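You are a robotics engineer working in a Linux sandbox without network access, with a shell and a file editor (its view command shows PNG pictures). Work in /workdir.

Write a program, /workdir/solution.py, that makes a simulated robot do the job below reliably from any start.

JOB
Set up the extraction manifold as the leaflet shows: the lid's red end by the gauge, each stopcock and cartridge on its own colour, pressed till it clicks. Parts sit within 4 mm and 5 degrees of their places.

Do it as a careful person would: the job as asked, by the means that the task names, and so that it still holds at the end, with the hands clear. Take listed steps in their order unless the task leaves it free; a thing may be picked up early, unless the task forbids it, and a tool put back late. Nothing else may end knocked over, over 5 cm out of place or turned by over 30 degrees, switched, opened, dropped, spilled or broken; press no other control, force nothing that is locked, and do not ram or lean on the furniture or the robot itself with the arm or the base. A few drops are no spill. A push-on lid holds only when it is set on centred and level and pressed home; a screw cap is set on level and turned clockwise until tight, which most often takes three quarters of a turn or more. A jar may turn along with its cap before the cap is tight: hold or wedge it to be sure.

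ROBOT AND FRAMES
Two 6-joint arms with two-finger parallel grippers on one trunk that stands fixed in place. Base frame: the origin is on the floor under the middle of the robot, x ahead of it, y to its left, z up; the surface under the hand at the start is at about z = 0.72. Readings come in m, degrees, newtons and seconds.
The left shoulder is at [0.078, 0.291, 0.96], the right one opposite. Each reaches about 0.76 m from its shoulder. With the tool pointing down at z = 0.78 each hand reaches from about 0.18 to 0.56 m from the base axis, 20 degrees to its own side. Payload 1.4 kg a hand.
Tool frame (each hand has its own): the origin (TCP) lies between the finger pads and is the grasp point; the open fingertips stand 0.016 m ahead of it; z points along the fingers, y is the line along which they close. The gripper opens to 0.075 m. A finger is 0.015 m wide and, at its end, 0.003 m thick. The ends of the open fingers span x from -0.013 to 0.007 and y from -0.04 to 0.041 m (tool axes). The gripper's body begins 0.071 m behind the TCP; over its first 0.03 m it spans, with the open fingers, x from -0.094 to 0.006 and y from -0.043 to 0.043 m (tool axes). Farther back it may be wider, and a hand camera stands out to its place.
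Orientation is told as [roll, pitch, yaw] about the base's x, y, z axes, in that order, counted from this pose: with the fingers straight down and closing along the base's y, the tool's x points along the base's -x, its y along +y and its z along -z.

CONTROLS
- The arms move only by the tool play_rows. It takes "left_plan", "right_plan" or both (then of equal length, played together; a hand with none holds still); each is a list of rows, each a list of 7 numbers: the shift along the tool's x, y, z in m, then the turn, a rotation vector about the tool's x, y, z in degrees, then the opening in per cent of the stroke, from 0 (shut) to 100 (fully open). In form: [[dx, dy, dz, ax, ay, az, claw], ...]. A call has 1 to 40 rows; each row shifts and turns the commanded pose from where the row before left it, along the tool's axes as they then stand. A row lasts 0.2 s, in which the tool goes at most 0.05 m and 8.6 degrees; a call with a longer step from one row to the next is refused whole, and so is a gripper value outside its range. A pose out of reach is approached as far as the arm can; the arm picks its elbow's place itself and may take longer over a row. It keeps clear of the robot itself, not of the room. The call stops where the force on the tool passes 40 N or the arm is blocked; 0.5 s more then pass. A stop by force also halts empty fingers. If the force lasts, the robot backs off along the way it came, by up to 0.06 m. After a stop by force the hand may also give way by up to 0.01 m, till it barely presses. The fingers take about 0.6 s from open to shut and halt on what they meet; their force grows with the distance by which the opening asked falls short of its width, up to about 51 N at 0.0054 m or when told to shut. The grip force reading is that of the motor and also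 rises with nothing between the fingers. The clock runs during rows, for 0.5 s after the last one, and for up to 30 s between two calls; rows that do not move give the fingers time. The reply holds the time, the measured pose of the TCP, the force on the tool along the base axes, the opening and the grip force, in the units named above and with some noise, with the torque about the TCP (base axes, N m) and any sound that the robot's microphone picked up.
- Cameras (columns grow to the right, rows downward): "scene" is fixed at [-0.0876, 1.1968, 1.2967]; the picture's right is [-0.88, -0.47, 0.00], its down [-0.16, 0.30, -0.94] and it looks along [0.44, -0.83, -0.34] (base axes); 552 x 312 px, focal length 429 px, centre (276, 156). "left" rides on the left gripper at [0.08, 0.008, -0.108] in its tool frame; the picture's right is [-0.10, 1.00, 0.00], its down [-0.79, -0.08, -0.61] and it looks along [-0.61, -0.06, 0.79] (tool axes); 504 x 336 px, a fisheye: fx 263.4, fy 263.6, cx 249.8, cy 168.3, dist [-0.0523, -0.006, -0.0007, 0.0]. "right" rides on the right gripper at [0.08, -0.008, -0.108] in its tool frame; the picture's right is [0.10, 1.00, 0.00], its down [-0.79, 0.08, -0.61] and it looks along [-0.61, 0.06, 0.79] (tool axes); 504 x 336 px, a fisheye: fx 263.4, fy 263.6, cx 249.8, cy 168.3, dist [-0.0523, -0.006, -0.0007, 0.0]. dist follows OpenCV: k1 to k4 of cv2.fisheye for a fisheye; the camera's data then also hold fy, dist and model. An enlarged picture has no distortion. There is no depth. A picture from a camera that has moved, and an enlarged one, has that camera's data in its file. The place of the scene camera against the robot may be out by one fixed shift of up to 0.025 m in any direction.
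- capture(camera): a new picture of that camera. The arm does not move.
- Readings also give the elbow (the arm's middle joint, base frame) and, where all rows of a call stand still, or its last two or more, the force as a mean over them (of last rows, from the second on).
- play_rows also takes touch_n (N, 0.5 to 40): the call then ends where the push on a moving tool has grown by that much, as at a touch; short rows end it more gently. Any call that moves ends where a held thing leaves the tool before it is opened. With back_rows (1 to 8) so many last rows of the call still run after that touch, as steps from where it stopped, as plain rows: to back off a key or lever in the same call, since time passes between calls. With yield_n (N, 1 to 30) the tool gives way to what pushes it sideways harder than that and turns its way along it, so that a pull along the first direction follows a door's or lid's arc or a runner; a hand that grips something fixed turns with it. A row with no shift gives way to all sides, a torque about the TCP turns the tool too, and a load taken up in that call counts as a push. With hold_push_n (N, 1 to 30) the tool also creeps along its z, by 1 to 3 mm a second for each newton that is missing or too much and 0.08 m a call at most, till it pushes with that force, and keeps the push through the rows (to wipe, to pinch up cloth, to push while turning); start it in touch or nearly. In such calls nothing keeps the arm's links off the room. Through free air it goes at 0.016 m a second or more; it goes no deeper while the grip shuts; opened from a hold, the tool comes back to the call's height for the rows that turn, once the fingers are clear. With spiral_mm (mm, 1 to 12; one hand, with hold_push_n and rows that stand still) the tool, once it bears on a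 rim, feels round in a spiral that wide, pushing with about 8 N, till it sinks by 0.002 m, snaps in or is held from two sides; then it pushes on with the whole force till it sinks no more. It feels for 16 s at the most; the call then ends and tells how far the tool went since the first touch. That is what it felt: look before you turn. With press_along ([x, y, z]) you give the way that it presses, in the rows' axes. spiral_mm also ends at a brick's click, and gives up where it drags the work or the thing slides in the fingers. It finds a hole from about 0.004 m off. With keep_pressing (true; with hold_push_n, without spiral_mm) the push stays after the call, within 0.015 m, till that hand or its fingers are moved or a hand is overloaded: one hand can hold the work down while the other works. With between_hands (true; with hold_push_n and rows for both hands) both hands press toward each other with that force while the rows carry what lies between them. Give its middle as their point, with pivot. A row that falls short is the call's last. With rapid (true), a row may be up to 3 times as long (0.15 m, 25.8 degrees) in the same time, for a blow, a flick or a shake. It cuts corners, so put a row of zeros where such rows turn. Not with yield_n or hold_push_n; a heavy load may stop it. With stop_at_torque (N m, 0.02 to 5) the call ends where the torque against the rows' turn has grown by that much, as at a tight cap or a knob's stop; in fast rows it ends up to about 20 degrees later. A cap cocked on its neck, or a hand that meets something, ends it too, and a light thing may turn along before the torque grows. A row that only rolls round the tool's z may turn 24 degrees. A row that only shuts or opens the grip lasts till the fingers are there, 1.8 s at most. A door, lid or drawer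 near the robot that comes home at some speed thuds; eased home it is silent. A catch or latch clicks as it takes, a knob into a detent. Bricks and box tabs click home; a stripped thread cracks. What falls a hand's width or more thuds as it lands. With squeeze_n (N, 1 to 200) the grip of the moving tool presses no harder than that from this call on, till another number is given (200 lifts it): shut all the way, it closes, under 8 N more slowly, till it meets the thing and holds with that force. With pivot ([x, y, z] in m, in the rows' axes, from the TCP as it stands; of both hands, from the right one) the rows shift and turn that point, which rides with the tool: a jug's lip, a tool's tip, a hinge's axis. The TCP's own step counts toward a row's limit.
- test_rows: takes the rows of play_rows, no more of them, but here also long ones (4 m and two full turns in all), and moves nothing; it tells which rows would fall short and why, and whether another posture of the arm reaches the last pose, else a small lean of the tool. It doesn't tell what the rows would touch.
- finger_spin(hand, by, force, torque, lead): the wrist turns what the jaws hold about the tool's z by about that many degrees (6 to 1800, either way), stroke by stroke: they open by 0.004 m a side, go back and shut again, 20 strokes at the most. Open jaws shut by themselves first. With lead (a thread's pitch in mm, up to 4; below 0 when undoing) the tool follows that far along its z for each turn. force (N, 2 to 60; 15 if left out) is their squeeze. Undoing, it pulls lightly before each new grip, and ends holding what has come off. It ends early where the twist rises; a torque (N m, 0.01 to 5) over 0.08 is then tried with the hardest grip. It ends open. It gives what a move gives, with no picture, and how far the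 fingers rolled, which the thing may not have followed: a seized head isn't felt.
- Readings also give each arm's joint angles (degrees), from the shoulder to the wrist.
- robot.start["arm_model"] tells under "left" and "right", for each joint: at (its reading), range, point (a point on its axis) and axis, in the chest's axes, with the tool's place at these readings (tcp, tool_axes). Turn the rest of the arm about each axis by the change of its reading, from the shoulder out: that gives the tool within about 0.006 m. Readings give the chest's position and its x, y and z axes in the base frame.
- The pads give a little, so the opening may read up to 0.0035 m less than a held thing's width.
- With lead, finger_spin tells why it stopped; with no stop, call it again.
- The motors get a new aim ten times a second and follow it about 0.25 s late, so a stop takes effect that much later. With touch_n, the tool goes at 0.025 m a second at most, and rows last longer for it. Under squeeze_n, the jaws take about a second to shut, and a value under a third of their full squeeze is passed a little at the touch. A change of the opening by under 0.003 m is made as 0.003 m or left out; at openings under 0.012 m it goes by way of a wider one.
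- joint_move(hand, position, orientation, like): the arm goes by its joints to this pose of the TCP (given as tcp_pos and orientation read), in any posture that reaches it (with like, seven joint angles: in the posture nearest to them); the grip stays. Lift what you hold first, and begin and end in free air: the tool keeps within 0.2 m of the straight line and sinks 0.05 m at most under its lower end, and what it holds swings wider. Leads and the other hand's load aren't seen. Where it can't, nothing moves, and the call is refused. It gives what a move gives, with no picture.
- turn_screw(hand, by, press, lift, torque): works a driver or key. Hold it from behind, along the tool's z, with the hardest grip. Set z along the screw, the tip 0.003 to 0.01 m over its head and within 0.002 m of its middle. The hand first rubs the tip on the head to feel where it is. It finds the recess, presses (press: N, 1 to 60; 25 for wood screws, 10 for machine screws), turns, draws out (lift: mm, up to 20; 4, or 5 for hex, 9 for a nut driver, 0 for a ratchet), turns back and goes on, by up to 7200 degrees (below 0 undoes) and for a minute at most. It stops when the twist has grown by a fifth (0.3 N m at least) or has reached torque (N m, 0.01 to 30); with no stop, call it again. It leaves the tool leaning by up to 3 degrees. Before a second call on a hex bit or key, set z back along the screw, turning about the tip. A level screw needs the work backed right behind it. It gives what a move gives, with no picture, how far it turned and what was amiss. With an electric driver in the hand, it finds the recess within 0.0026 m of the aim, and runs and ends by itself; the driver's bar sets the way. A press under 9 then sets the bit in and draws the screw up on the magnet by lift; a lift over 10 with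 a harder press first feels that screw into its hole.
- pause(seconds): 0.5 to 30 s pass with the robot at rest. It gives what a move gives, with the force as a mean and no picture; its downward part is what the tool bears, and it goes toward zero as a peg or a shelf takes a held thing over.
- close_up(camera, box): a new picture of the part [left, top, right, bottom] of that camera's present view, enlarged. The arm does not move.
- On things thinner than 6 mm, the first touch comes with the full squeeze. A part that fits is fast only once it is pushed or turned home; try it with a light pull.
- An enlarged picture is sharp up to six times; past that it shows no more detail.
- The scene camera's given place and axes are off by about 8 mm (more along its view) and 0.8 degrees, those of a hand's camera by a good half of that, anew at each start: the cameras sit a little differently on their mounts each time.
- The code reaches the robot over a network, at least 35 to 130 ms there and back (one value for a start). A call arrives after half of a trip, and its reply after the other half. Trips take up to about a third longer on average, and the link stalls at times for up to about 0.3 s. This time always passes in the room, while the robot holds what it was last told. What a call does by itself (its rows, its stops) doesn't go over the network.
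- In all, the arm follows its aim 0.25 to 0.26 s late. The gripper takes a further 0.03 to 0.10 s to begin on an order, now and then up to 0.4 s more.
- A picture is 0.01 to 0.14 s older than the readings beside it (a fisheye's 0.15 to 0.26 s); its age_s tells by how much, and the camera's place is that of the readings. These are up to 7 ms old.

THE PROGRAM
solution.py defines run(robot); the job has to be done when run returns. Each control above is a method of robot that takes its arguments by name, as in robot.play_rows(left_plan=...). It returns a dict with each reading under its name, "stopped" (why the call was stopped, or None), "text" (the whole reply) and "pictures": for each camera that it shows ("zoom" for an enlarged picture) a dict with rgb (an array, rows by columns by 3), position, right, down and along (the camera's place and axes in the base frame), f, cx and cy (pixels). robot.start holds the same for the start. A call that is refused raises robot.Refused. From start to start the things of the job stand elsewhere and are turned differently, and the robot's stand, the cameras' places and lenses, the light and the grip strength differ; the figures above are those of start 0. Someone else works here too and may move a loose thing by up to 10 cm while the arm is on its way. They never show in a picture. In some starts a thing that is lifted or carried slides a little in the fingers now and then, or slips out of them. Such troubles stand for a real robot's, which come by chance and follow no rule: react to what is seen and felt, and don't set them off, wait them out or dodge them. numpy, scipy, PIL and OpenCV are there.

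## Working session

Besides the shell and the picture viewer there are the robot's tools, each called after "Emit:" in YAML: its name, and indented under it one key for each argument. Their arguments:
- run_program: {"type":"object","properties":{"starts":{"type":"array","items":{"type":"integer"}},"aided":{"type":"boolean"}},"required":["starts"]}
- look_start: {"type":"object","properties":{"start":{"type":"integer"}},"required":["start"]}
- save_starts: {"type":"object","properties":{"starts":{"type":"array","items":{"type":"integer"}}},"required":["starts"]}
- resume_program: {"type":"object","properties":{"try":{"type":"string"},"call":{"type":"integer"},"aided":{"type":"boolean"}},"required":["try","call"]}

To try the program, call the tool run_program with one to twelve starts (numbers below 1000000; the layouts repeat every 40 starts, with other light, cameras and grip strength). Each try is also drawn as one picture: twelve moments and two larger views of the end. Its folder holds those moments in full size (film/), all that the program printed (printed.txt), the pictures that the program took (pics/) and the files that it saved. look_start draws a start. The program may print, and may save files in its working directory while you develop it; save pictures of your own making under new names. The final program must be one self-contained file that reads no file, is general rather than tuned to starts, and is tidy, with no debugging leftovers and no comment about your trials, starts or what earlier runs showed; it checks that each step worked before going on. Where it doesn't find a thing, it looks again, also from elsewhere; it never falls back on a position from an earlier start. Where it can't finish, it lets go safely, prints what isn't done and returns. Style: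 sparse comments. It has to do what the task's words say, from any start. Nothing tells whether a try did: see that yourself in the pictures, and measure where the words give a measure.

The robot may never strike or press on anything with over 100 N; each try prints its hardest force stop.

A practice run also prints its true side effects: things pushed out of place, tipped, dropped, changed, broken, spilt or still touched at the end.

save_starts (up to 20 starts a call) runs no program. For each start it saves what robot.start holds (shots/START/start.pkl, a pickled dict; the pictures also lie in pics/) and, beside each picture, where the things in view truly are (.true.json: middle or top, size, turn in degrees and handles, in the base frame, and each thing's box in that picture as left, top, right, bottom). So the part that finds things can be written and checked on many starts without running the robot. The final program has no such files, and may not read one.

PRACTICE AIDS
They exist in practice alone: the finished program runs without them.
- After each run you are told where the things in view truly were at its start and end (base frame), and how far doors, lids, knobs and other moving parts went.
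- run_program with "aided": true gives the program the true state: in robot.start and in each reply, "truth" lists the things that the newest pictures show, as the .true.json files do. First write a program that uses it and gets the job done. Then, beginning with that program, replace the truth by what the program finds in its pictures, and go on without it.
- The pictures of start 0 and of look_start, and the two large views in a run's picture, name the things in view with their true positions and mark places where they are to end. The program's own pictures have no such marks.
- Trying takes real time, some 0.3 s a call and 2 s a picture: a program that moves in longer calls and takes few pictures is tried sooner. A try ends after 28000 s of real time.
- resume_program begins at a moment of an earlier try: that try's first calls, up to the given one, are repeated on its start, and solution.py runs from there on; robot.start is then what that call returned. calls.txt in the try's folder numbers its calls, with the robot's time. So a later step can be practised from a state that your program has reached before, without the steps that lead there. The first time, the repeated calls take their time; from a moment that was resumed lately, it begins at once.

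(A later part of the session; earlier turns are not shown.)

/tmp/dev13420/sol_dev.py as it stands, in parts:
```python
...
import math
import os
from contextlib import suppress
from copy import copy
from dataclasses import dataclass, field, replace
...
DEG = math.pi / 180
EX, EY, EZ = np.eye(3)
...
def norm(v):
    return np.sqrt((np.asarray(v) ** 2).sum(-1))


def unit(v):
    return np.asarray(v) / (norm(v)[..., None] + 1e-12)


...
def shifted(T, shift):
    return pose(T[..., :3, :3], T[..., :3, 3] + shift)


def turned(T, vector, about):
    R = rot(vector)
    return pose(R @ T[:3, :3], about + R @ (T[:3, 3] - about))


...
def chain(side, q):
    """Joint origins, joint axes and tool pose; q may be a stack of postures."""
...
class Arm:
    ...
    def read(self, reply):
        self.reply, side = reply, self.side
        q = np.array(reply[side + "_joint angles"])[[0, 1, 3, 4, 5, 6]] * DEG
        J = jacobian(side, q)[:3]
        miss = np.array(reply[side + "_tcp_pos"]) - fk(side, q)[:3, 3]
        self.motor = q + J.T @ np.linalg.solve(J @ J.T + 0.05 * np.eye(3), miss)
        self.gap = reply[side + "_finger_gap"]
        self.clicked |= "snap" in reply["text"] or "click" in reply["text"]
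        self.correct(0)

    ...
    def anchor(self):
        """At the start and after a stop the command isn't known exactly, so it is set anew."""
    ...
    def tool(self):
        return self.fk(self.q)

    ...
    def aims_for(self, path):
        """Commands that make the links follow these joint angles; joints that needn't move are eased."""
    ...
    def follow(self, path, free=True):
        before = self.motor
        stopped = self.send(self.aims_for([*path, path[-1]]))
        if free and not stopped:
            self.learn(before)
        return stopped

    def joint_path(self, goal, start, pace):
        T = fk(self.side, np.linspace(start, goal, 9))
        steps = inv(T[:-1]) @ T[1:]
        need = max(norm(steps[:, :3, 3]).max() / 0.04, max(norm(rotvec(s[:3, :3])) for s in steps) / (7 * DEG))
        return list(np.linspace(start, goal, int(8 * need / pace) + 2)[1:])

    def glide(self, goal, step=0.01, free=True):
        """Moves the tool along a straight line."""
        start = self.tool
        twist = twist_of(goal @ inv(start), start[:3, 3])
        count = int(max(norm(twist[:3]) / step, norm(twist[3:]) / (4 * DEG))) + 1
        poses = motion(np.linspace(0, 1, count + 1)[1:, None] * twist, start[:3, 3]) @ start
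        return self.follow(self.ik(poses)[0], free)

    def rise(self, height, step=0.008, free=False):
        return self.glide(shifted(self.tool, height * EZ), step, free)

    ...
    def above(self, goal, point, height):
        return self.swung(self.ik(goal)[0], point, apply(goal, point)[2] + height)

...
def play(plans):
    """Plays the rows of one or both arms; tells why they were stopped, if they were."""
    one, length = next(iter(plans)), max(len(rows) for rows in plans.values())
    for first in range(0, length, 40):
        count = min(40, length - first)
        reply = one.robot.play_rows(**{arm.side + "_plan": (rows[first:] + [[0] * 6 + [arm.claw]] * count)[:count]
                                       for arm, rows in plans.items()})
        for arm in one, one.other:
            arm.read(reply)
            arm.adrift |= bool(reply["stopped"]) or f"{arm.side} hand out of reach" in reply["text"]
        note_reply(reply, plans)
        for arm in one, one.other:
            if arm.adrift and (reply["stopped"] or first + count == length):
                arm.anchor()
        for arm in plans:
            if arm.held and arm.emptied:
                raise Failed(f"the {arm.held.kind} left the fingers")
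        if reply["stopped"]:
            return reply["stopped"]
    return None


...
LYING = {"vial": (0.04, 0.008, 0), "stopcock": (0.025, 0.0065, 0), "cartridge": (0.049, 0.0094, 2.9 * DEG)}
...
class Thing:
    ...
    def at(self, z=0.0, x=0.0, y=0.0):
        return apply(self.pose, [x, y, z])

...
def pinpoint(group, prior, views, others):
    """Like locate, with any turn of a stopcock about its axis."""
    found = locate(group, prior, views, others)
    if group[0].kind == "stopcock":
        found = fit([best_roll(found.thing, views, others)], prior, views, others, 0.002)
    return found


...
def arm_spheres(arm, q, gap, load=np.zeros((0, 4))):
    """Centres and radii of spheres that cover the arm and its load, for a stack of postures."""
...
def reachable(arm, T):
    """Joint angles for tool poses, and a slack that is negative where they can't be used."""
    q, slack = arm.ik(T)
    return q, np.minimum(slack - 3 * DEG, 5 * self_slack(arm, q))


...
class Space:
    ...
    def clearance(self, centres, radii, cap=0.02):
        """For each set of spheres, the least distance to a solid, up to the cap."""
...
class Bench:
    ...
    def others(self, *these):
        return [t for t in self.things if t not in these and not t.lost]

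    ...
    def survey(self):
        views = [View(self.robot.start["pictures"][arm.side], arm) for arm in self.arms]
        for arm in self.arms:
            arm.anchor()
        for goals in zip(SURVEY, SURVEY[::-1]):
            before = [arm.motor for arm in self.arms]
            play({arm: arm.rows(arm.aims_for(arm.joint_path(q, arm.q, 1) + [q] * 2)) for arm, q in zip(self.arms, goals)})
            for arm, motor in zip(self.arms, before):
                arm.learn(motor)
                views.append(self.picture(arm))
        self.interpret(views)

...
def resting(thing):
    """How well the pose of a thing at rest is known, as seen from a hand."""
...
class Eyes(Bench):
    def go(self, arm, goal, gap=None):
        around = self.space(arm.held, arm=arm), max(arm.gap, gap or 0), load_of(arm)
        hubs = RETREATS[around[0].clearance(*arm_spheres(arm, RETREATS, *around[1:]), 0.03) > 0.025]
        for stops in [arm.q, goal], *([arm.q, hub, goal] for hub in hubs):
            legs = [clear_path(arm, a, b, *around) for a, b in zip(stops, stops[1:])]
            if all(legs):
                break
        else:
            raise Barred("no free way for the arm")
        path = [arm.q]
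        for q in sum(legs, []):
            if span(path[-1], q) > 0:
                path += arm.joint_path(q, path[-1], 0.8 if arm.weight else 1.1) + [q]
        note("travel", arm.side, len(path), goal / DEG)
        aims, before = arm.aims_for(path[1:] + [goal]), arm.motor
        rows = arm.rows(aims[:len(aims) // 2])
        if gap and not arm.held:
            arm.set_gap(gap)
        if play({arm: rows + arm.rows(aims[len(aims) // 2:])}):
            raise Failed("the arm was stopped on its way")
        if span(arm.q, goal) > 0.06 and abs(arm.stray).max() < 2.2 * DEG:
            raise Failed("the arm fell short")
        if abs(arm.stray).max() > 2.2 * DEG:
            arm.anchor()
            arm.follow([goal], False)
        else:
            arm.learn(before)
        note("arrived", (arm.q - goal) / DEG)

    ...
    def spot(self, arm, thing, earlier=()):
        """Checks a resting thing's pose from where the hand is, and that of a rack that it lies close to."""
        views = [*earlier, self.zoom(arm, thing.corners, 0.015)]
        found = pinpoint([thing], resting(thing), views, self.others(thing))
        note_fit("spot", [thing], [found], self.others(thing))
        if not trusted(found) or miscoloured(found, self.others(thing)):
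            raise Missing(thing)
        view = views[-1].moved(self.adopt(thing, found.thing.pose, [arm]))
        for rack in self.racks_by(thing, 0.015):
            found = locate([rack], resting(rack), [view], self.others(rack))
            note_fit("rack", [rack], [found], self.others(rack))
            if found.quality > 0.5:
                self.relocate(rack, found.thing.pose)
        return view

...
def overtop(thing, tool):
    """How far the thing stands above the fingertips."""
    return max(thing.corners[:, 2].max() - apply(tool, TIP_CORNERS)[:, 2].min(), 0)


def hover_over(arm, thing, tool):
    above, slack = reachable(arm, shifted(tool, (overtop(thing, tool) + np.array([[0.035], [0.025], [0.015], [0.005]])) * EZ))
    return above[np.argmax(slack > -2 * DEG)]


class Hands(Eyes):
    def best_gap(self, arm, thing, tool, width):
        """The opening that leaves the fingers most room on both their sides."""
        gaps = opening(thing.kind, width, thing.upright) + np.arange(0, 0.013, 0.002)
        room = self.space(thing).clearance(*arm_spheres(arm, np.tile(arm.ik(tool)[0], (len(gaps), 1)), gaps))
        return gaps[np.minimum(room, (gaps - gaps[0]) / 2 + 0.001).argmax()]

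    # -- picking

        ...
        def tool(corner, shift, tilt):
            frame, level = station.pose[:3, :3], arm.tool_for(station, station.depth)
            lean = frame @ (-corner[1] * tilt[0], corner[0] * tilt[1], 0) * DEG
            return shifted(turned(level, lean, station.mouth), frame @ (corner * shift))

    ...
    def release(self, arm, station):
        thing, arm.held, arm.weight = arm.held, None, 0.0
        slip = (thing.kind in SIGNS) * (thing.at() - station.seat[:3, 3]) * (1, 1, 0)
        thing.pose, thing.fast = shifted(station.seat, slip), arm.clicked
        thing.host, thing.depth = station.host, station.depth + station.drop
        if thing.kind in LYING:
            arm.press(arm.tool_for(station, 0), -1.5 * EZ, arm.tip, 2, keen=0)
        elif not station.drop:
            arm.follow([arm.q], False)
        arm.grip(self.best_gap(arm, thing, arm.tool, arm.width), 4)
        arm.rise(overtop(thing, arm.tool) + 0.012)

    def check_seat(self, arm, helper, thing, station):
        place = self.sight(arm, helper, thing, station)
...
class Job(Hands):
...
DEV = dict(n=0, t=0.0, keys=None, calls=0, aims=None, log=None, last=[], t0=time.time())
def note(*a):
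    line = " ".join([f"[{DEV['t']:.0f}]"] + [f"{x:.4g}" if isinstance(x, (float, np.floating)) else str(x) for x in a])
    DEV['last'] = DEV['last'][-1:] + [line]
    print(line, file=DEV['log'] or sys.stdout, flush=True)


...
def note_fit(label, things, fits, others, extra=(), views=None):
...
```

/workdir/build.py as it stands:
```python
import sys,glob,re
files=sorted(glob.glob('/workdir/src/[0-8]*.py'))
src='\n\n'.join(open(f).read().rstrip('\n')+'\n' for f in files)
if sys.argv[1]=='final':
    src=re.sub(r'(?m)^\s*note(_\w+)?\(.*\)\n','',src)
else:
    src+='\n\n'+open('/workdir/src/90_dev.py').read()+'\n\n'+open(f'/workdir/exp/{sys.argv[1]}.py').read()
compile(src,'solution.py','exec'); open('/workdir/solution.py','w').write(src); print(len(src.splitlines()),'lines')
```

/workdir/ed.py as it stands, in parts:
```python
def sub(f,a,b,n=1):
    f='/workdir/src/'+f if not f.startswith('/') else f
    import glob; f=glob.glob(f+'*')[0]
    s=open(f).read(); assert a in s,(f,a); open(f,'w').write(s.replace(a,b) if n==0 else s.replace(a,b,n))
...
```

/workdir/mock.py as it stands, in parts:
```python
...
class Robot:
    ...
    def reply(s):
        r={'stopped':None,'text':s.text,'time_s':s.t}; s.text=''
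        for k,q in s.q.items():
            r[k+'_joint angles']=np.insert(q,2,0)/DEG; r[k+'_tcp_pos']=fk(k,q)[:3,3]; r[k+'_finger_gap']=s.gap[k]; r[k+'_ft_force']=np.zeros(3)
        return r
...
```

```bash
cd /workdir && cat > exp/h.py <<'EOF'
def flow(a, b):
    g = [cv2.cvtColor(i, cv2.COLOR_RGB2GRAY) for i in (a, b)]
    m = np.zeros(g[0].shape, np.uint8); m[10:170, 60:-60] = 255
    p = cv2.goodFeaturesToTrack(g[1], 80, 0.02, 8, mask=m)
    q, ok, _ = cv2.calcOpticalFlowPyrLK(g[1], g[0], p, None, maxLevel=4)
    return float(np.median(norm((q - p)[ok > 0])))


def posture(q3, q1=10, q5=90, q6=0, z=1.14):
    best = min(np.arange(-20, 90, 0.2), key=lambda q2: abs(chain("left", np.array([0, q2, q3, 0, 90, 0]) * DEG)[0][3, 2] - z))
    return np.array([q1, best, q3, 155 - best - q3, q5, q6]) * DEG


def run(robot):
    DEV['log'] = open("log.txt", "w")
    job = Job(robot)
    for a in job.arms:
        a.anchor()
    arm = job.arms[0]
    for args in ((90,), (60,), (50,), (42,), (36,), (30,), (24,), (30,), (36,), (42,), (70,), (30,), (70,), (38, 12, 62, -80), (31, 9, 50, -82), (72, 18, 93, -110),
                 (50, 12, 62, -80), (43, 9, 50, -82), (84, 18, 93, -110)):
        q = posture(*args)
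        arm.follow(arm.joint_path(q, arm.q, 1.1))
        m0, t0 = arm.motor, arm.reply['time_s']
        pics, ms, ts = [], [], []
        for wait in 0, 0.5, 0.5, 1:
            if wait:
                arm.read(robot.pause(seconds=wait))
            pics.append(robot.capture(camera="left")["pictures"]["left"]["rgb"])
            ms.append((arm.motor - m0)[2] / DEG); ts.append(arm.reply['time_s'] - t0)
        note("AT", (m0 / DEG).round(), "t", np.array(ts), "dq3", np.array(ms), "flow", np.array([flow(p, pics[-1]) for p in pics[:-1]]))
EOF
python3 build.py h
```

```text
3098 lines
```

Emit:
run_program:
  starts: [22,28,21]

```text
start 22: the program ran to its end; ended at 107 s after 154 calls; force stops 1, the hardest at 40 N; side effects: none; picture: runs/026_start22/film.png
truly, at the start (base frame, m): vacuum tank middle [0.479, 0.302, 0.779], turned 1.0 degrees; vial carrier middle [0.52, 0.624, 0.753], turned 84.0 degrees; collection vial middle [0.387, 0.727, 0.773], turned -110.0 degrees; collection vial middle [0.373, 0.689, 0.773], turned -110.0 degrees; collection vial middle [0.36, 0.651, 0.773], turned -110.0 degrees; collection vial middle [0.346, 0.614, 0.773], turned -110.0 degrees; collection vial middle [0.333, 0.576, 0.773], turned -110.0 degrees; collection vial middle [0.319, 0.539, 0.773], turned -110.0 degrees; manifold lid middle [0.634, 0.031, 0.736], turned -100.0 degrees; red stopcock middle [0.304, 0.046, 0.726], turned -68.0 degrees; orange stopcock middle [0.312, 0.264, 0.728], turned 9.0 degrees; yellow stopcock middle [0.329, -0.069, 0.728], turned 81.0 degrees; green stopcock middle [0.292, 0.108, 0.728], turned -139.0 degrees; blue stopcock middle [0.365, 0.135, 0.749], turned -90.0 degrees; purple stopcock middle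 [0.314, -0.02, 0.726], turned -170.0 degrees; red cartridge middle [0.5, 0.099, 0.729], turned 89.0 degrees
truly, at the end (base frame, m): vacuum tank middle [0.479, 0.302, 0.779], turned 1.0 degrees; vial carrier middle [0.52, 0.624, 0.753], turned 84.0 degrees; collection vial middle [0.387, 0.727, 0.773], turned -110.0 degrees; collection vial middle [0.373, 0.689, 0.773], turned -110.0 degrees; collection vial middle [0.36, 0.651, 0.773], turned -110.0 degrees; collection vial middle [0.346, 0.614, 0.773], turned -110.0 degrees; collection vial middle [0.333, 0.576, 0.773], turned -110.0 degrees; collection vial middle [0.319, 0.539, 0.773], turned -110.0 degrees; manifold lid middle [0.634, 0.031, 0.736], turned -100.0 degrees; red stopcock middle [0.304, 0.046, 0.726], turned -68.0 degrees; orange stopcock middle [0.312, 0.264, 0.728], turned 9.0 degrees; yellow stopcock middle [0.329, -0.069, 0.728], turned 81.0 degrees; green stopcock middle [0.292, 0.108, 0.728], turned -139.0 degrees; blue stopcock middle [0.365, 0.135, 0.749], turned -90.0 degrees; purple stopcock middle [0.314, -0.02, 0.726], turned -170.0 degrees; red cartridge middle [0.5, 0.099, 0.729], turned 89.0 degrees

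start 28: the program ran to its end; ended at 113 s after 154 calls; force stops 0; side effects: none; picture: runs/026_start28/film.png
truly, at the start (base frame, m): vacuum tank middle [0.551, 0.129, 0.779], turned -5.0 degrees; vial carrier middle [0.628, 0.408, 0.753], turned 68.0 degrees; collection vial middle [0.504, 0.483, 0.773], turned -93.0 degrees; collection vial middle [0.501, 0.443, 0.773], turned -93.0 degrees; collection vial middle [0.499, 0.403, 0.773], turned -93.0 degrees; collection vial middle [0.497, 0.363, 0.773], turned -93.0 degrees; collection vial middle [0.494, 0.324, 0.773], turned -93.0 degrees; collection vial middle [0.492, 0.284, 0.773], turned -93.0 degrees; manifold lid middle [0.755, -0.158, 0.736], turned 92.0 degrees; red stopcock middle [0.506, -0.25, 0.728], turned 21.0 degrees; orange stopcock middle [0.369, 0.034, 0.726], turned -97.0 degrees; yellow stopcock middle [0.35, -0.248, 0.728], turned -140.0 degrees; green stopcock middle [0.354, -0.168, 0.728], turned 89.0 degrees; blue stopcock middle [0.465, -0.119, 0.728], turned 81.0 degrees; purple stopcock middle [0.415, -0.235, 0.749], turned -90.0 degrees; red cartridge middle [0.561, -0.021, 0.763], turned -105.0 degrees
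truly, at the end (base frame, m): vacuum tank middle [0.551, 0.129, 0.779], turned -5.0 degrees; vial carrier middle [0.628, 0.408, 0.753], turned 68.0 degrees; collection vial middle [0.504, 0.483, 0.773], turned -93.0 degrees; collection vial middle [0.501, 0.443, 0.773], turned -93.0 degrees; collection vial middle [0.499, 0.403, 0.773], turned -93.0 degrees; collection vial middle [0.497, 0.363, 0.773], turned -93.0 degrees; collection vial middle [0.494, 0.324, 0.773], turned -93.0 degrees; collection vial middle [0.492, 0.284, 0.773], turned -93.0 degrees; manifold lid middle [0.755, -0.158, 0.736], turned 92.0 degrees; red stopcock middle [0.506, -0.25, 0.728], turned 21.0 degrees; orange stopcock middle [0.369, 0.034, 0.726], turned -97.0 degrees; yellow stopcock middle [0.35, -0.248, 0.728], turned -140.0 degrees; green stopcock middle [0.354, -0.168, 0.728], turned 89.0 degrees; blue stopcock middle [0.465, -0.119, 0.728], turned 81.0 degrees; purple stopcock middle [0.415, -0.235, 0.749], turned -90.0 degrees; red cartridge middle [0.561, -0.021, 0.763], turned -105.0 degrees

start 21: the program ran to its end; ended at 103 s after 154 calls; force stops 0; side effects: none; picture: runs/026_start21/film.png
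truly, at the start (base frame, m): vacuum tank middle [0.422, 0.147, 0.779], turned 1.0 degrees; vial carrier middle [0.545, 0.526, 0.753], turned -69.0 degrees; collection vial middle [0.414, 0.506, 0.773], turned -87.0 degrees; collection vial middle [0.416, 0.466, 0.773], turned -87.0 degrees; collection vial middle [0.418, 0.426, 0.773], turned -87.0 degrees; collection vial middle [0.42, 0.386, 0.773], turned -87.0 degrees; collection vial middle [0.422, 0.346, 0.773], turned -87.0 degrees; collection vial middle [0.424, 0.306, 0.773], turned -87.0 degrees; manifold lid middle [0.66, -0.129, 0.736], turned -74.0 degrees; red stopcock middle [0.421, -0.177, 0.728], turned 97.0 degrees; orange stopcock middle [0.368, 0.044, 0.728], turned 147.0 degrees; yellow stopcock middle [0.402, -0.23, 0.726], turned 164.0 degrees; green stopcock middle [0.282, -0.08, 0.728], turned -106.0 degrees; blue stopcock middle [0.54, 0.045, 0.728], turned 63.0 degrees; purple stopcock middle [0.303, -0.218, 0.726], turned -43.0 degrees; red cartridge middle [0.504, -0.125, 0.728], turned 0.0 degrees
truly, at the end (base frame, m): vacuum tank middle [0.422, 0.147, 0.779], turned 1.0 degrees; vial carrier middle [0.545, 0.526, 0.753], turned -69.0 degrees; collection vial middle [0.414, 0.506, 0.773], turned -87.0 degrees; collection vial middle [0.416, 0.466, 0.773], turned -87.0 degrees; collection vial middle [0.418, 0.426, 0.773], turned -87.0 degrees; collection vial middle [0.42, 0.386, 0.773], turned -87.0 degrees; collection vial middle [0.422, 0.346, 0.773], turned -87.0 degrees; collection vial middle [0.424, 0.306, 0.773], turned -87.0 degrees; manifold lid middle [0.66, -0.129, 0.736], turned -74.0 degrees; red stopcock middle [0.421, -0.177, 0.728], turned 97.0 degrees;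 orange stopcock middle [0.368, 0.044, 0.728], turned 147.0 degrees; yellow stopcock middle [0.402, -0.23, 0.726], turned 164.0 degrees; green stopcock middle [0.282, -0.08, 0.728], turned -106.0 degrees; blue stopcock middle [0.54, 0.045, 0.728], turned 63.0 degrees; purple stopcock middle [0.303, -0.218, 0.726], turned -43.0 degrees; red cartridge middle [0.504, -0.125, 0.728], turned 0.0 degrees
```

```bash
cd /workdir && for s in 22 28 21; do echo S$s; grep -v anchored runs/026_start$s/log.txt | sed 's/  */ /g' | cut -c1-170; done
```

```text
S22
[4] AT [10. 27. 89. 38. 90. 0.] t [0. 1.1 2.2 3.9] dq3 [ 0. -0.03 -0.04 -0.05] flow [8.02 0.33 0.22]
[9] AT [10. 45. 60. 49. 90. 0.] t [0. 1.1 2.4 4. ] dq3 [ 0. -0.16 -0.17 -0.18] flow [6.17 0.39 0.2 ]
[14] AT [10. 50. 49. 54. 90. 0.] t [0. 1.2 2.3 4. ] dq3 [ 0. -0.04 -0.04 -0.14] flow [3.65 0.52 0.82]
[19] AT [10. 55. 42. 58. 90. 0.] t [0. 1.1 2.3 3.9] dq3 [ 0. -0.12 -0.13 -0.14] flow [1.12 0.27 0.26]
[24] AT [10. 58. 36. 61. 90. 0.] t [0. 1.2 2.3 3.9] dq3 [ 0. -0.72 -0.73 -0.74] flow [5.96 0.18 0.32]
[29] AT [10. 61. 30. 64. 90. 0.] t [0. 1.2 2.3 4. ] dq3 [ 0. -0.7 -0.8 -0.81] flow [11.23 0.26 0.29]
[34] AT [10. 64. 27. 66. 90. 0.] t [0. 0.7 1.8 3.5] dq3 [0. 0.61 1.1 1.18] flow [15.11 26.65 0.47]
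[39] AT [10. 61. 32. 65. 90. 0.] t [0. 1.1 2.3 3.9] dq3 [0. 0.91 0.9 0.91] flow [5.51 0.32 0.31]
[44] AT [10. 58. 37. 61. 90. 0.] t [0. 1.1 2.3 3.9] dq3 [0. 0.51 0.51 0.52] flow [1.04 0.15 0.19]
[49] AT [10. 55. 43. 59. 90. 0.] t [0. 1.2 2.3 4. ] dq3 [0. 0.04 0.14 0.14] flow [4.25 0.1 0.06]
[54] AT [10. 39. 69. 47. 90. 0.] t [0. 1.1 2.2 3.9] dq3 [0. 0.47 0.48 0.57] flow [10.01 0.27 0.59]
[60] AT [10. 60. 33. 64. 90. 0.] t [0. 1.2 2.3 4. ] dq3 [0. 0.72 0.21 0.21] flow [23.72 10.28 0.24]
[65] AT [10. 39. 70. 47. 90. 0.] t [0. 1.2 2.4 4. ] dq3 [ 0. -0.1 0.39 0.39] flow [34.43 20.85 0.49]
[73] AT [ 12. 56. 40. 60. 62. -79.] t [0. 1.2 2.3 3.9] dq3 [0. 0.02 0.02 0.02] flow [3.05 0.18 0.34]
[78] AT [ 9. 60. 34. 63. 50. -83.] t [0. 1.2 2.3 4. ] dq3 [ 0. -0.13 -0.13 -0.21] flow [5.73 0.18 0.61]
[84] AT [ 18. 38. 72. 46. 92. -110.] t [0. 1.1 2.3 3.9] dq3 [0. 0.41 0.41 0.47] flow [12.81 0.25 0.1 ]
[90] AT [ 12. 50. 52. 55. 62. -80.] t [0. 1.2 2.3 4. ] dq3 [ 0. -0.01 -0.01 -0.01] flow [5.66 0.3 0.64]
[96] AT [ 9. 54. 45. 58. 50. -82.] t [0. 1.1 2.4 4. ] dq3 [ 0. -0.16 -0.17 -0.2 ] flow [5.28 0.36 0.58]
[102] AT [ 18. 30. 84. 42. 93. -110.] t [0. 1.2 2.3 4. ] dq3 [0. 0.22 0.23 0.23] flow [6.15 0.32 0.17]
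S28
[5] AT [10. 27. 89. 39. 90. -0.] t [0. 1.2 2.4 4.1] dq3 [ 0. -0.01 -0.02 -0.11] flow [3.9 0.24 0.18]
[10] AT [10. 44. 60. 49. 90. 0.] t [0. 1.2 2.4 4.2] dq3 [ 0. -0.06 -0.13 -0.14] flow [5.14 0.35 0.23]
[15] AT [10. 50. 49. 55. 90. 0.] t [0. 1.2 2.5 4.2] dq3 [ 0. -0.06 -0.13 -0.14] flow [2.71 0.37 0.19]
[21] AT [10. 54. 42. 58. 90. 0.] t [0. 1.2 2.4 4.1] dq3 [ 0. -0.21 -0.29 -0.29] flow [0.3 0.39 0.24]
[26] AT [10. 57. 37. 60. 90. 0.] t [0. 1.4 2.6 4.3] dq3 [ 0. -0.31 -0.31 -0.39] flow [0.42 0.24 0.13]
[32] AT [10. 61. 30. 63. 90. 0.] t [0. 1.2 2.5 4.2] dq3 [ 0. -0.06 -0.06 -0.06] flow [1.01 0.26 0.2 ]
[37] AT [10. 63. 25. 65. 90. 0.] t [0. 1.3 2.5 4.2] dq3 [ 0. -0.08 -0.09 -0.16] flow [0.57 0.32 0.12]
[42] AT [10. 60. 30. 63. 90. 0.] t [0. 1.2 2.5 4.2] dq3 [0. 0.01 0.01 0. ] flow [4.16 0.26 0.09]
[48] AT [10. 58. 36. 60. 90. 0.] t [0. 1.2 2.4 4.2] dq3 [0. 0.02 0.02 0.09] flow [2.02 0.07 0.04]
[53] AT [10. 55. 42. 57. 90. 0.] t [0. 1.2 2.4 4.1] dq3 [0. 0.08 0.08 0.15] flow [1.75 0.22 0.1 ]
[59] AT [10. 38. 70. 45. 90. 0.] t [0. 1.2 2.4 4.2] dq3 [0. 0.1 0.1 0.11] flow [3.83 0.19 0.05]
[64] AT [10. 62. 29. 63. 90. 0.] t [0. 1.3 2.5 4.1] dq3 [ 0. -0.24 -0.24 -0.28] flow [4.02 0.23 0.18]
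[70] AT [10. 39. 69. 46. 90. 0.] t [0. 1.3 2.5 4.2] dq3 [0. 0.19 0.2 0.21] flow [2.76 0.19 0.22]
[77] AT [ 12. 56. 39. 59. 62. -79.] t [0. 1.3 2.5 4.2] dq3 [ 0. -0. -0.07 -0.08] flow [1.91 0.48 0.28]
[83] AT [ 9. 60. 31. 63. 51. -83.] t [0. 1.2 2.4 4.2] dq3 [ 0. -0. -0. -0.08] flow [3.89 0.61 0.26]
[90] AT [ 18. 38. 71. 44. 93. -110.] t [0. 1.2 2.4 4.2] dq3 [0. 0.01 0.04 0.05] flow [4.24 0.33 0.18]
[97] AT [ 12. 50. 50. 54. 62. -80.] t [0. 1.2 2.4 4.1] dq3 [ 0. -0.01 -0.01 -0.08] flow [3.35 0.36 0.28]
[102] AT [ 9. 54. 43. 58. 50. -82.] t [0. 1.2 2.4 4.2] dq3 [ 0. -0.03 -0.1 -0.11] flow [4.38 0.36 0.29]
[109] AT [ 18. 30. 84. 40. 93. -110.] t [0. 1.2 2.6 4.3] dq3 [0. 0.17 0.18 0.18] flow [1.68 0.5 0.34]
S21
[4] AT [10. 26. 90. 39. 90. 0.] t [0. 1.1 2.2 3.8] dq3 [ 0. -0.01 -0.04 -0.11] flow [9.04 0.34 0.22]
[9] AT [10. 45. 59. 50. 90. -0.] t [0. 1.1 2.2 3.8] dq3 [ 0. -0.08 -0.11 -0.18] flow [5.46 0.35 0.19]
[14] AT [10. 50. 50. 54. 90. -0.] t [0. 1. 2.1 3.8] dq3 [ 0. -0.46 -0.47 -0.53] flow [1.37 0.31 0.17]
[19] AT [10. 54. 42. 57. 90. -0.] t [0. 1.1 2.2 3.8] dq3 [ 0. -0.7 -0.8 -0.81] flow [1.27 0.2 0.19]
[24] AT [10. 58. 35. 61. 90. -0.] t [0. 1.1 2.2 3.8] dq3 [ 0. -0.03 -0.13 -0.14] flow [3.72 0.23 0.11]
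[29] AT [10. 60. 31. 63. 90. -0.] t [0. 1.1 2.2 3.8] dq3 [ 0. -0.08 -0.09 -0.09] flow [2.28 0.17 0.08]
[33] AT [10. 65. 23. 67. 90. -0.] t [0. 1.1 2.2 3.9] dq3 [ 0. -0.7 -0.73 -0.81] flow [5.31 0.12 0.14]
[38] AT [10. 61. 28. 64. 90. -0.] t [0. 1.1 2.2 3.8] dq3 [0. 1.67 1.66 1.67] flow [7.2 0.3 0.07]
[43] AT [10. 58. 35. 60. 90. -0.] t [0. 1.1 2.2 3.8] dq3 [0. 0.1 0.09 0.13] flow [3.69 0.14 0.17]
[48] AT [10. 54. 42. 57. 90. -0.] t [0. 1.1 2.2 3.8] dq3 [0. 0.03 0.09 0.1 ] flow [4.03 0.16 0.07]
[53] AT [10. 38. 70. 45. 90. 0.] t [0. 1.1 2.3 3.9] dq3 [0. 0.19 0.25 0.25] flow [4.98 0.08 0.06]
[58] AT [10. 62. 28. 63. 90. 0.] t [0. 1.1 2.2 3.8] dq3 [ 0. -0.71 -0.79 -0.79] flow [8.4 0.14 0.08]
[63] AT [10. 38. 69. 46. 90. 0.] t [0. 1.1 2.2 3.8] dq3 [0. 0.74 0.75 0.81] flow [21.32 0.29 0.13]
[70] AT [ 12. 56. 39. 59. 62. -80.] t [0. 1.2 2.3 3.9] dq3 [ 0. -0.07 -0.07 -0.06] flow [3.17 0.28 0.15]
[76] AT [ 9. 60. 32. 63. 50. -82.] t [0. 1.1 2.2 3.8] dq3 [ 0. -0.77 -0.84 -0.87] flow [7.63 0.17 0.07]
[82] AT [ 18. 38. 71. 45. 93. -110.] t [0. 1.1 2.2 3.8] dq3 [0. 0.35 0.35 0.36] flow [5.5 0.41 0.35]
[88] AT [ 12. 50. 50. 54. 62. -81.] t [0. 1.1 2.2 3.8] dq3 [ 0. -0.1 -0.1 -0.1] flow [6.07 0.23 0.27]
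[93] AT [ 9. 54. 43. 57. 50. -82.] t [0. 1.1 2.2 3.9] dq3 [ 0. -0.14 -0.14 -0.14] flow [7.75 0.18 0.22]
[100] AT [ 18. 30. 84. 39. 93. -110.] t [0. 1.1 2.2 3.8] dq3 [0. 0.02 0.07 0.1 ] flow [6.21 0.44 0.11]
```

```bash
cd /workdir && cat t113.py; echo ------; cat t114.py; echo -----; cat src/36_models.py; cat ed.py
```

```text
from dev import *
for d in '024_start28','024_start69':
    J=restore(None,glob.glob(f'runs/{d}/cp_*.pkl')[0]); lid=J.the('lid'); print(lid.at(), yaw_of(lid.pose)/DEG)
    sp=J.space(lid)
    for x in (-0.095,-0.06,-0.03,0,0.06,0.095):
        out=[]
        for h in 0.018,0.025,0.028:
            for a in (150,180,210):
                c=pusher(lid,apply(lid.pose,(x,0,0.016)),0.04*heading(a*DEG),[h],J.arms,sp)
                out.append('-' if not c else f"{c[0].side[0]}{np.arccos(-c[1][2,2])/DEG:.0f}")
        print(x,out)
    print('graspable: dx, turn')
    for dx in (0,-.02,-.04,-.06,-.08):
        print(dx,[f"{easiest_pick(replace(lid,pose=shifted(turned(lid.pose,(0,0,a*DEG),lid.centre),dx*EX)),J.arms,sp):.1f}" for a in (-60,-45,-30,-15,0,15,30,45,60)])
------
from dev import *
J=restore(None,glob.glob('runs/023_start21/cp_95*.pkl')[0]); t=J.the('stopcock',1); tank=J.the('tank'); p0=t.pose
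print(apply(inv(tank.pose),t.centre))
for d in (0,.01,.02,.025,.03,.035,.04,.05,.06):
    t.pose=shifted(p0,-d*tank.pose[:3,1]); sp=J.space(t); t0=time.time()
    p=plan_shove(t,J.arms,sp)
    print(d,f"{easiest_pick(t,J.arms,sp):.1f}",p and (p.arm.side,p.way[:2],p.length,f"{easiest_pick(t.moved(pose(None,(p.length-.005)*p.way)),J.arms,sp):.1f}"),f"{time.time()-t0:.0f}s",flush=True)
t.pose=p0
for h in .02,.035,.05:
    c=pusher(tank,apply(tank.pose,(0,-0.038,0)),0.04*tank.pose[:3,1],[h],J.arms,J.space(*J.stack(tank)))
    print(h,c and (c[0].side,c[1][:3,2],apply(inv(tank.pose),c[1][:3,3]),c[0].ik(c[1])[0]/DEG))
-----
def row(pitch):
    return (np.arange(6) - 2.5) * pitch


def rack(height, hole):
    return Shape(box(GREY, 236, 44, 0, height), *(disc(DARK, hole, height, x) for x in row(40)))


def luer(paint):
    return tube(paint, 1.3, 0, 1.9, 2.35), tube(paint, 2.35, 1.9, 9)


# A part's z runs up from its tip. The gauge is at the tank's -x end, and so is the lid's red spot.
GAUGE = np.array([-97, -65, 39.5])
FITTINGS = stub(DARK, 18.8, 14, 1, GAUGE), stub(BRASS, 4.5, 20, 0, (-132, 0, 49))
SHAPES = {
    "tank": Shape(box(GLASS, 242.5, 99.5, 3, 115.5), *FITTINGS, stub(WHITE, 17.4, 0.4, 1, GAUGE - 7.2 * EY),
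                  *(tube(DARK, 7.8, 0, 3, x=x, y=y) for x in (-104.5, 104.5) for y in (-35, 35))),
    "carrier": Shape(box(WHITE, 228, 84, 0, 4), box(WHITE, 220, 32, 4, 12.5), box(WHITE, 220, 32, 55, 67),
                     *(box(WHITE, 7, 32, 12.5, 55, x) for x in (-106.5, 106.5)),
                     *(disc(UNKNOWN, 8.45, z, x) for x in row(35) for z in (12.5, 67))),
    "lid": Shape(box(WHITE, 232, 88, 0, 8.8), box(WHITE, 243.5, 99.6, 8.8, 15), box(WHITE, 216, 28, 15, 32),
                 *(disc(paint, radius, 32, x, layer) for colour, x in enumerate(row(35))
                   for paint, radius, layer in ((colour, 11, 1), (WHITE, 3.9, 2), (DARK, 2.3, 3)))),
    "vial rack": rack(32, 8.8), "stopcock rack": rack(18, 2.7), "cartridge rack": rack(32, 7.7),
    "vial": Shape(tube(GLOSS, 7.8, 0, 74), tube(WHITE, 7.8, 74, 82), tube(AMBER, 7.8, 82, 92),
                  disc(UNKNOWN, 7.82, 92), disc(DARK, 6.7, 92, layer=2)),
    "stopcock": Shape(*luer(OWN), tube(OWN, 6.47, 9, 41), disc(OWN, 3.7, 41),
                      stub(PALE, 4, 5.5, 1, (0, -6.75, 20)), box(PALE, 3.3, 2.4, 13.2, 26.7, y=-10.7)),
    "cartridge": Shape(*luer(WHITE), tube(WHITE, 4, 9, 12, 7.5), tube(WHITE, 7.5, 12, 35), tube(OWN, 7.5, 35, 63),
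                       tube(WHITE, 7.5, 63, 71), tube(WHITE, 10.5, 71, 73), disc(UNKNOWN, 5.9, 73)),
}
HULLS = {kind: shape.solids[~shape.solids.mark] for kind, shape in SHAPES.items()} | {
    "tank": Solids.join([*FITTINGS, *(box(GLASS, 244, 5, 0, 118, y=y) for y in (-47.5, 47.5)),
                         *(box(GLASS, 5, 100, 0, 118, x) for x in (-119.5, 119.5))]),
    "vial": tube(AMBER, 8, 0, 92),
    "stopcock": Solids.join([tube(OWN, 2.4, 0, 9), tube(OWN, 6.5, 9, 41), box(WHITE, 4, 6, 13, 27, y=-9)]),
    "cartridge": Solids.join([tube(WHITE, 2.4, 0, 9), tube(WHITE, 7.5, 10, 71), tube(WHITE, 10.5, 71, 73)]),
}
EXTENT = {kind: np.array(size) / 1000 for kind, size in {
    "tank": (244, 100, 118), "carrier": (228, 84, 67), "lid": (244, 100, 32),
    "vial rack": (236, 44, 32), "stopcock rack": (236, 44, 18), "cartridge rack": (236, 44, 32),
    "vial": (16, 16, 92), "stopcock": (13, 13, 41), "cartridge": (15, 15, 73)}.items()}
WEIGHT = {"carrier": 2.8, "lid": 4.2}
LID_SEAT = 0.109
# The height of a part's tip in its rack.
SEAT = {"vial": 0.007, "stopcock": 0.009, "cartridge": 0.007}
SUNK = {kind: EXTENT[kind + " rack"][2] - seat for kind, seat in SEAT.items()}
# Of a part on its side: the middle of its colour, that point's height, and the slope of its axis.
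LYING = {"vial": (0.04, 0.008, 0), "stopcock": (0.025, 0.0065, 0), "cartridge": (0.049, 0.0094, 2.9 * DEG)}
def sub(f,a,b,n=1):
    f='/workdir/src/'+f if not f.startswith('/') else f
    import glob; f=glob.glob(f+'*')[0]
    s=open(f).read(); assert a in s,(f,a); open(f,'w').write(s.replace(a,b) if n==0 else s.replace(a,b,n))
def between(f,a,b,new):
    import glob; f=glob.glob(('/workdir/src/'+f if not f.startswith('/') else f)+'*')[0]
    s=open(f).read(); i=s.index(a); j=s.index(b,i+len(a)) if b else len(s); open(f,'w').write(s[:i]+new+s[j:])
```

```bash
cd /workdir && cat > e1.py <<'EOF'
from ed import *
sub('20','''        self.clicked |= "snap" in reply["text"] or "click" in reply["text"]
''','''        sounds = re.findall(r"\\b(snap|click|pop)\\b", reply["text"])
        self.clicked = sounds[-1] != "pop" if sounds else self.clicked
''')
sub('10','import os\n','import os\nimport re\n')
sub('20','''    one, length = next(iter(plans)), max(len(rows) for rows in plans.values())
''','''    one, elbow = next(iter(plans)), min(min(arm.motor[2], arm.aim[2]) for arm in plans)
    # Near full stretch an arm takes seconds to come to rest.
    length = max(len(rows) for rows in plans.values()) + int(np.interp(elbow / DEG, (33, 48), (11, 0)))
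''')
sub('20','self.aims_for([*path, path[-1]])','self.aims_for([*path] + [path[-1]] * (2 if free else 1))')
sub('72','arm.aims_for(path[1:] + [goal])','arm.aims_for(path[1:] + [goal] * 2)')
sub('70','+ [q] * 2))','+ [q] * 3))')
sub('75','return above[np.argmax(slack > -2 * DEG)]','return above[np.argmax(np.r_[slack[:-1] > -2 * DEG, True])]')
sub('75','''        thing.pose, thing.fast = shifted(station.seat, slip), arm.clicked
        thing.host, thing.depth = station.host, station.depth + station.drop
''','''        thing.pose, thing.host, thing.depth = shifted(station.seat, slip), station.host, station.depth + station.drop
''')
sub('75','''        arm.rise(overtop(thing, arm.tool) + 0.012)

''','''        leave(arm, thing)
        thing.fast = arm.clicked

''')
sub('75','''class Hands(Eyes):''','''def leave(arm, thing):
    """Takes the open fingers off the thing: straight up, or more along them where the arm doesn't easily reach so high."""
    ways = []
    for share in 0, 0.5, 1, 3, 20:
        poses = shifted(arm.tool, np.arange(0.012, 0.11, 0.003)[:, None] * unit(EZ - share * arm.tool[:3, 2]))
        q, slack = reachable(arm, poses)
        clear = np.argmax(np.r_[Space([thing.hull]).clearance(*arm_spheres(arm, q[:-1], 0)) > 0.01, True])
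        ways.append((min(slack[clear], (q[clear, 2] - 36 * DEG) / 2, 0) - 0.1 * DEG * share, poses[clear]))
    note("leave", *[w[0] / DEG for w in ways])
    arm.glide(max(ways, key=lambda way: way[0])[1], 0.008, False)


class Hands(Eyes):''')
sub('72','''        found = pinpoint([thing], resting(thing), views, self.others(thing))
        note_fit("spot"''','''        found = pinpoint([thing], resting(thing), views, self.others(thing))
        if thing.kind in LYING and not thing.upright and found.quality < 0.65:
            about = replace(thing, pose=turned(thing.pose, math.pi * EZ, thing.at(LYING[thing.kind][0])))
            found = best([found, pinpoint([about], resting(about), views, self.others(thing))])
        note_fit("spot"''')
EOF
PYTHONPATH=/workdir python3 e1.py && python3 build.py final && cat t51.py | head -30; grep -n "text" mock.py | head
```

```text
2896 lines
from mock import *
for s in map(int,sys.argv[1:]):
    J=job_for(s); out=[]; t0=time.process_time()
    def nt(*a):
        n=len(out)
        if a[0]=='==': out.append(' |'+''.join(w[0] for w in str(a[1]).split()))
        if a[0]=='leg': out.append(f" {a[1][0]}{a[2]:.0f}t{a[4]:.0f}")
        if a[0]=='seat' and a[1]>5: out.append(f" SEAT{a[1]:.0f}")
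        if a[0]=='press' and a[1]==7: out.append(f"P{a[2]:.0f}")
        if a[0]=='shoved': out.append(f" SHOVE({a[1]}){a[3]*1000:.0f}")
        if a[0]=='STUCK': out.append("?")
        if a[0]=='TROUBLE' and out.count(f" [{a[1]}]")<2: out.append(f" [{a[1]}]")
    M.note=nt
    try:
        for k in STEPS: J.place(J.members(k))
        out.append(f" home {J.lid_is_home()}")
        J.park()
    except Failed as e: out.append(f" FAILED {e}")
    print(s,f"t{J.robot.t:.0f} pics{J.robot.pics} cpu{time.process_time()-t0:.0f}",''.join(out)[:900],flush=True)
7:        s.job=job; s.T={a.side:a.aim_pose.copy() for a in job.arms}; s.t=0; s.pics=0; s.calls=0; s.gap={k:.075 for k in SIDES}; s.text=''
10:        r={'stopped':None,'text':s.text,'time_s':s.t}; s.text=''
46:        if push[2]<-13: R.text='snap'
```

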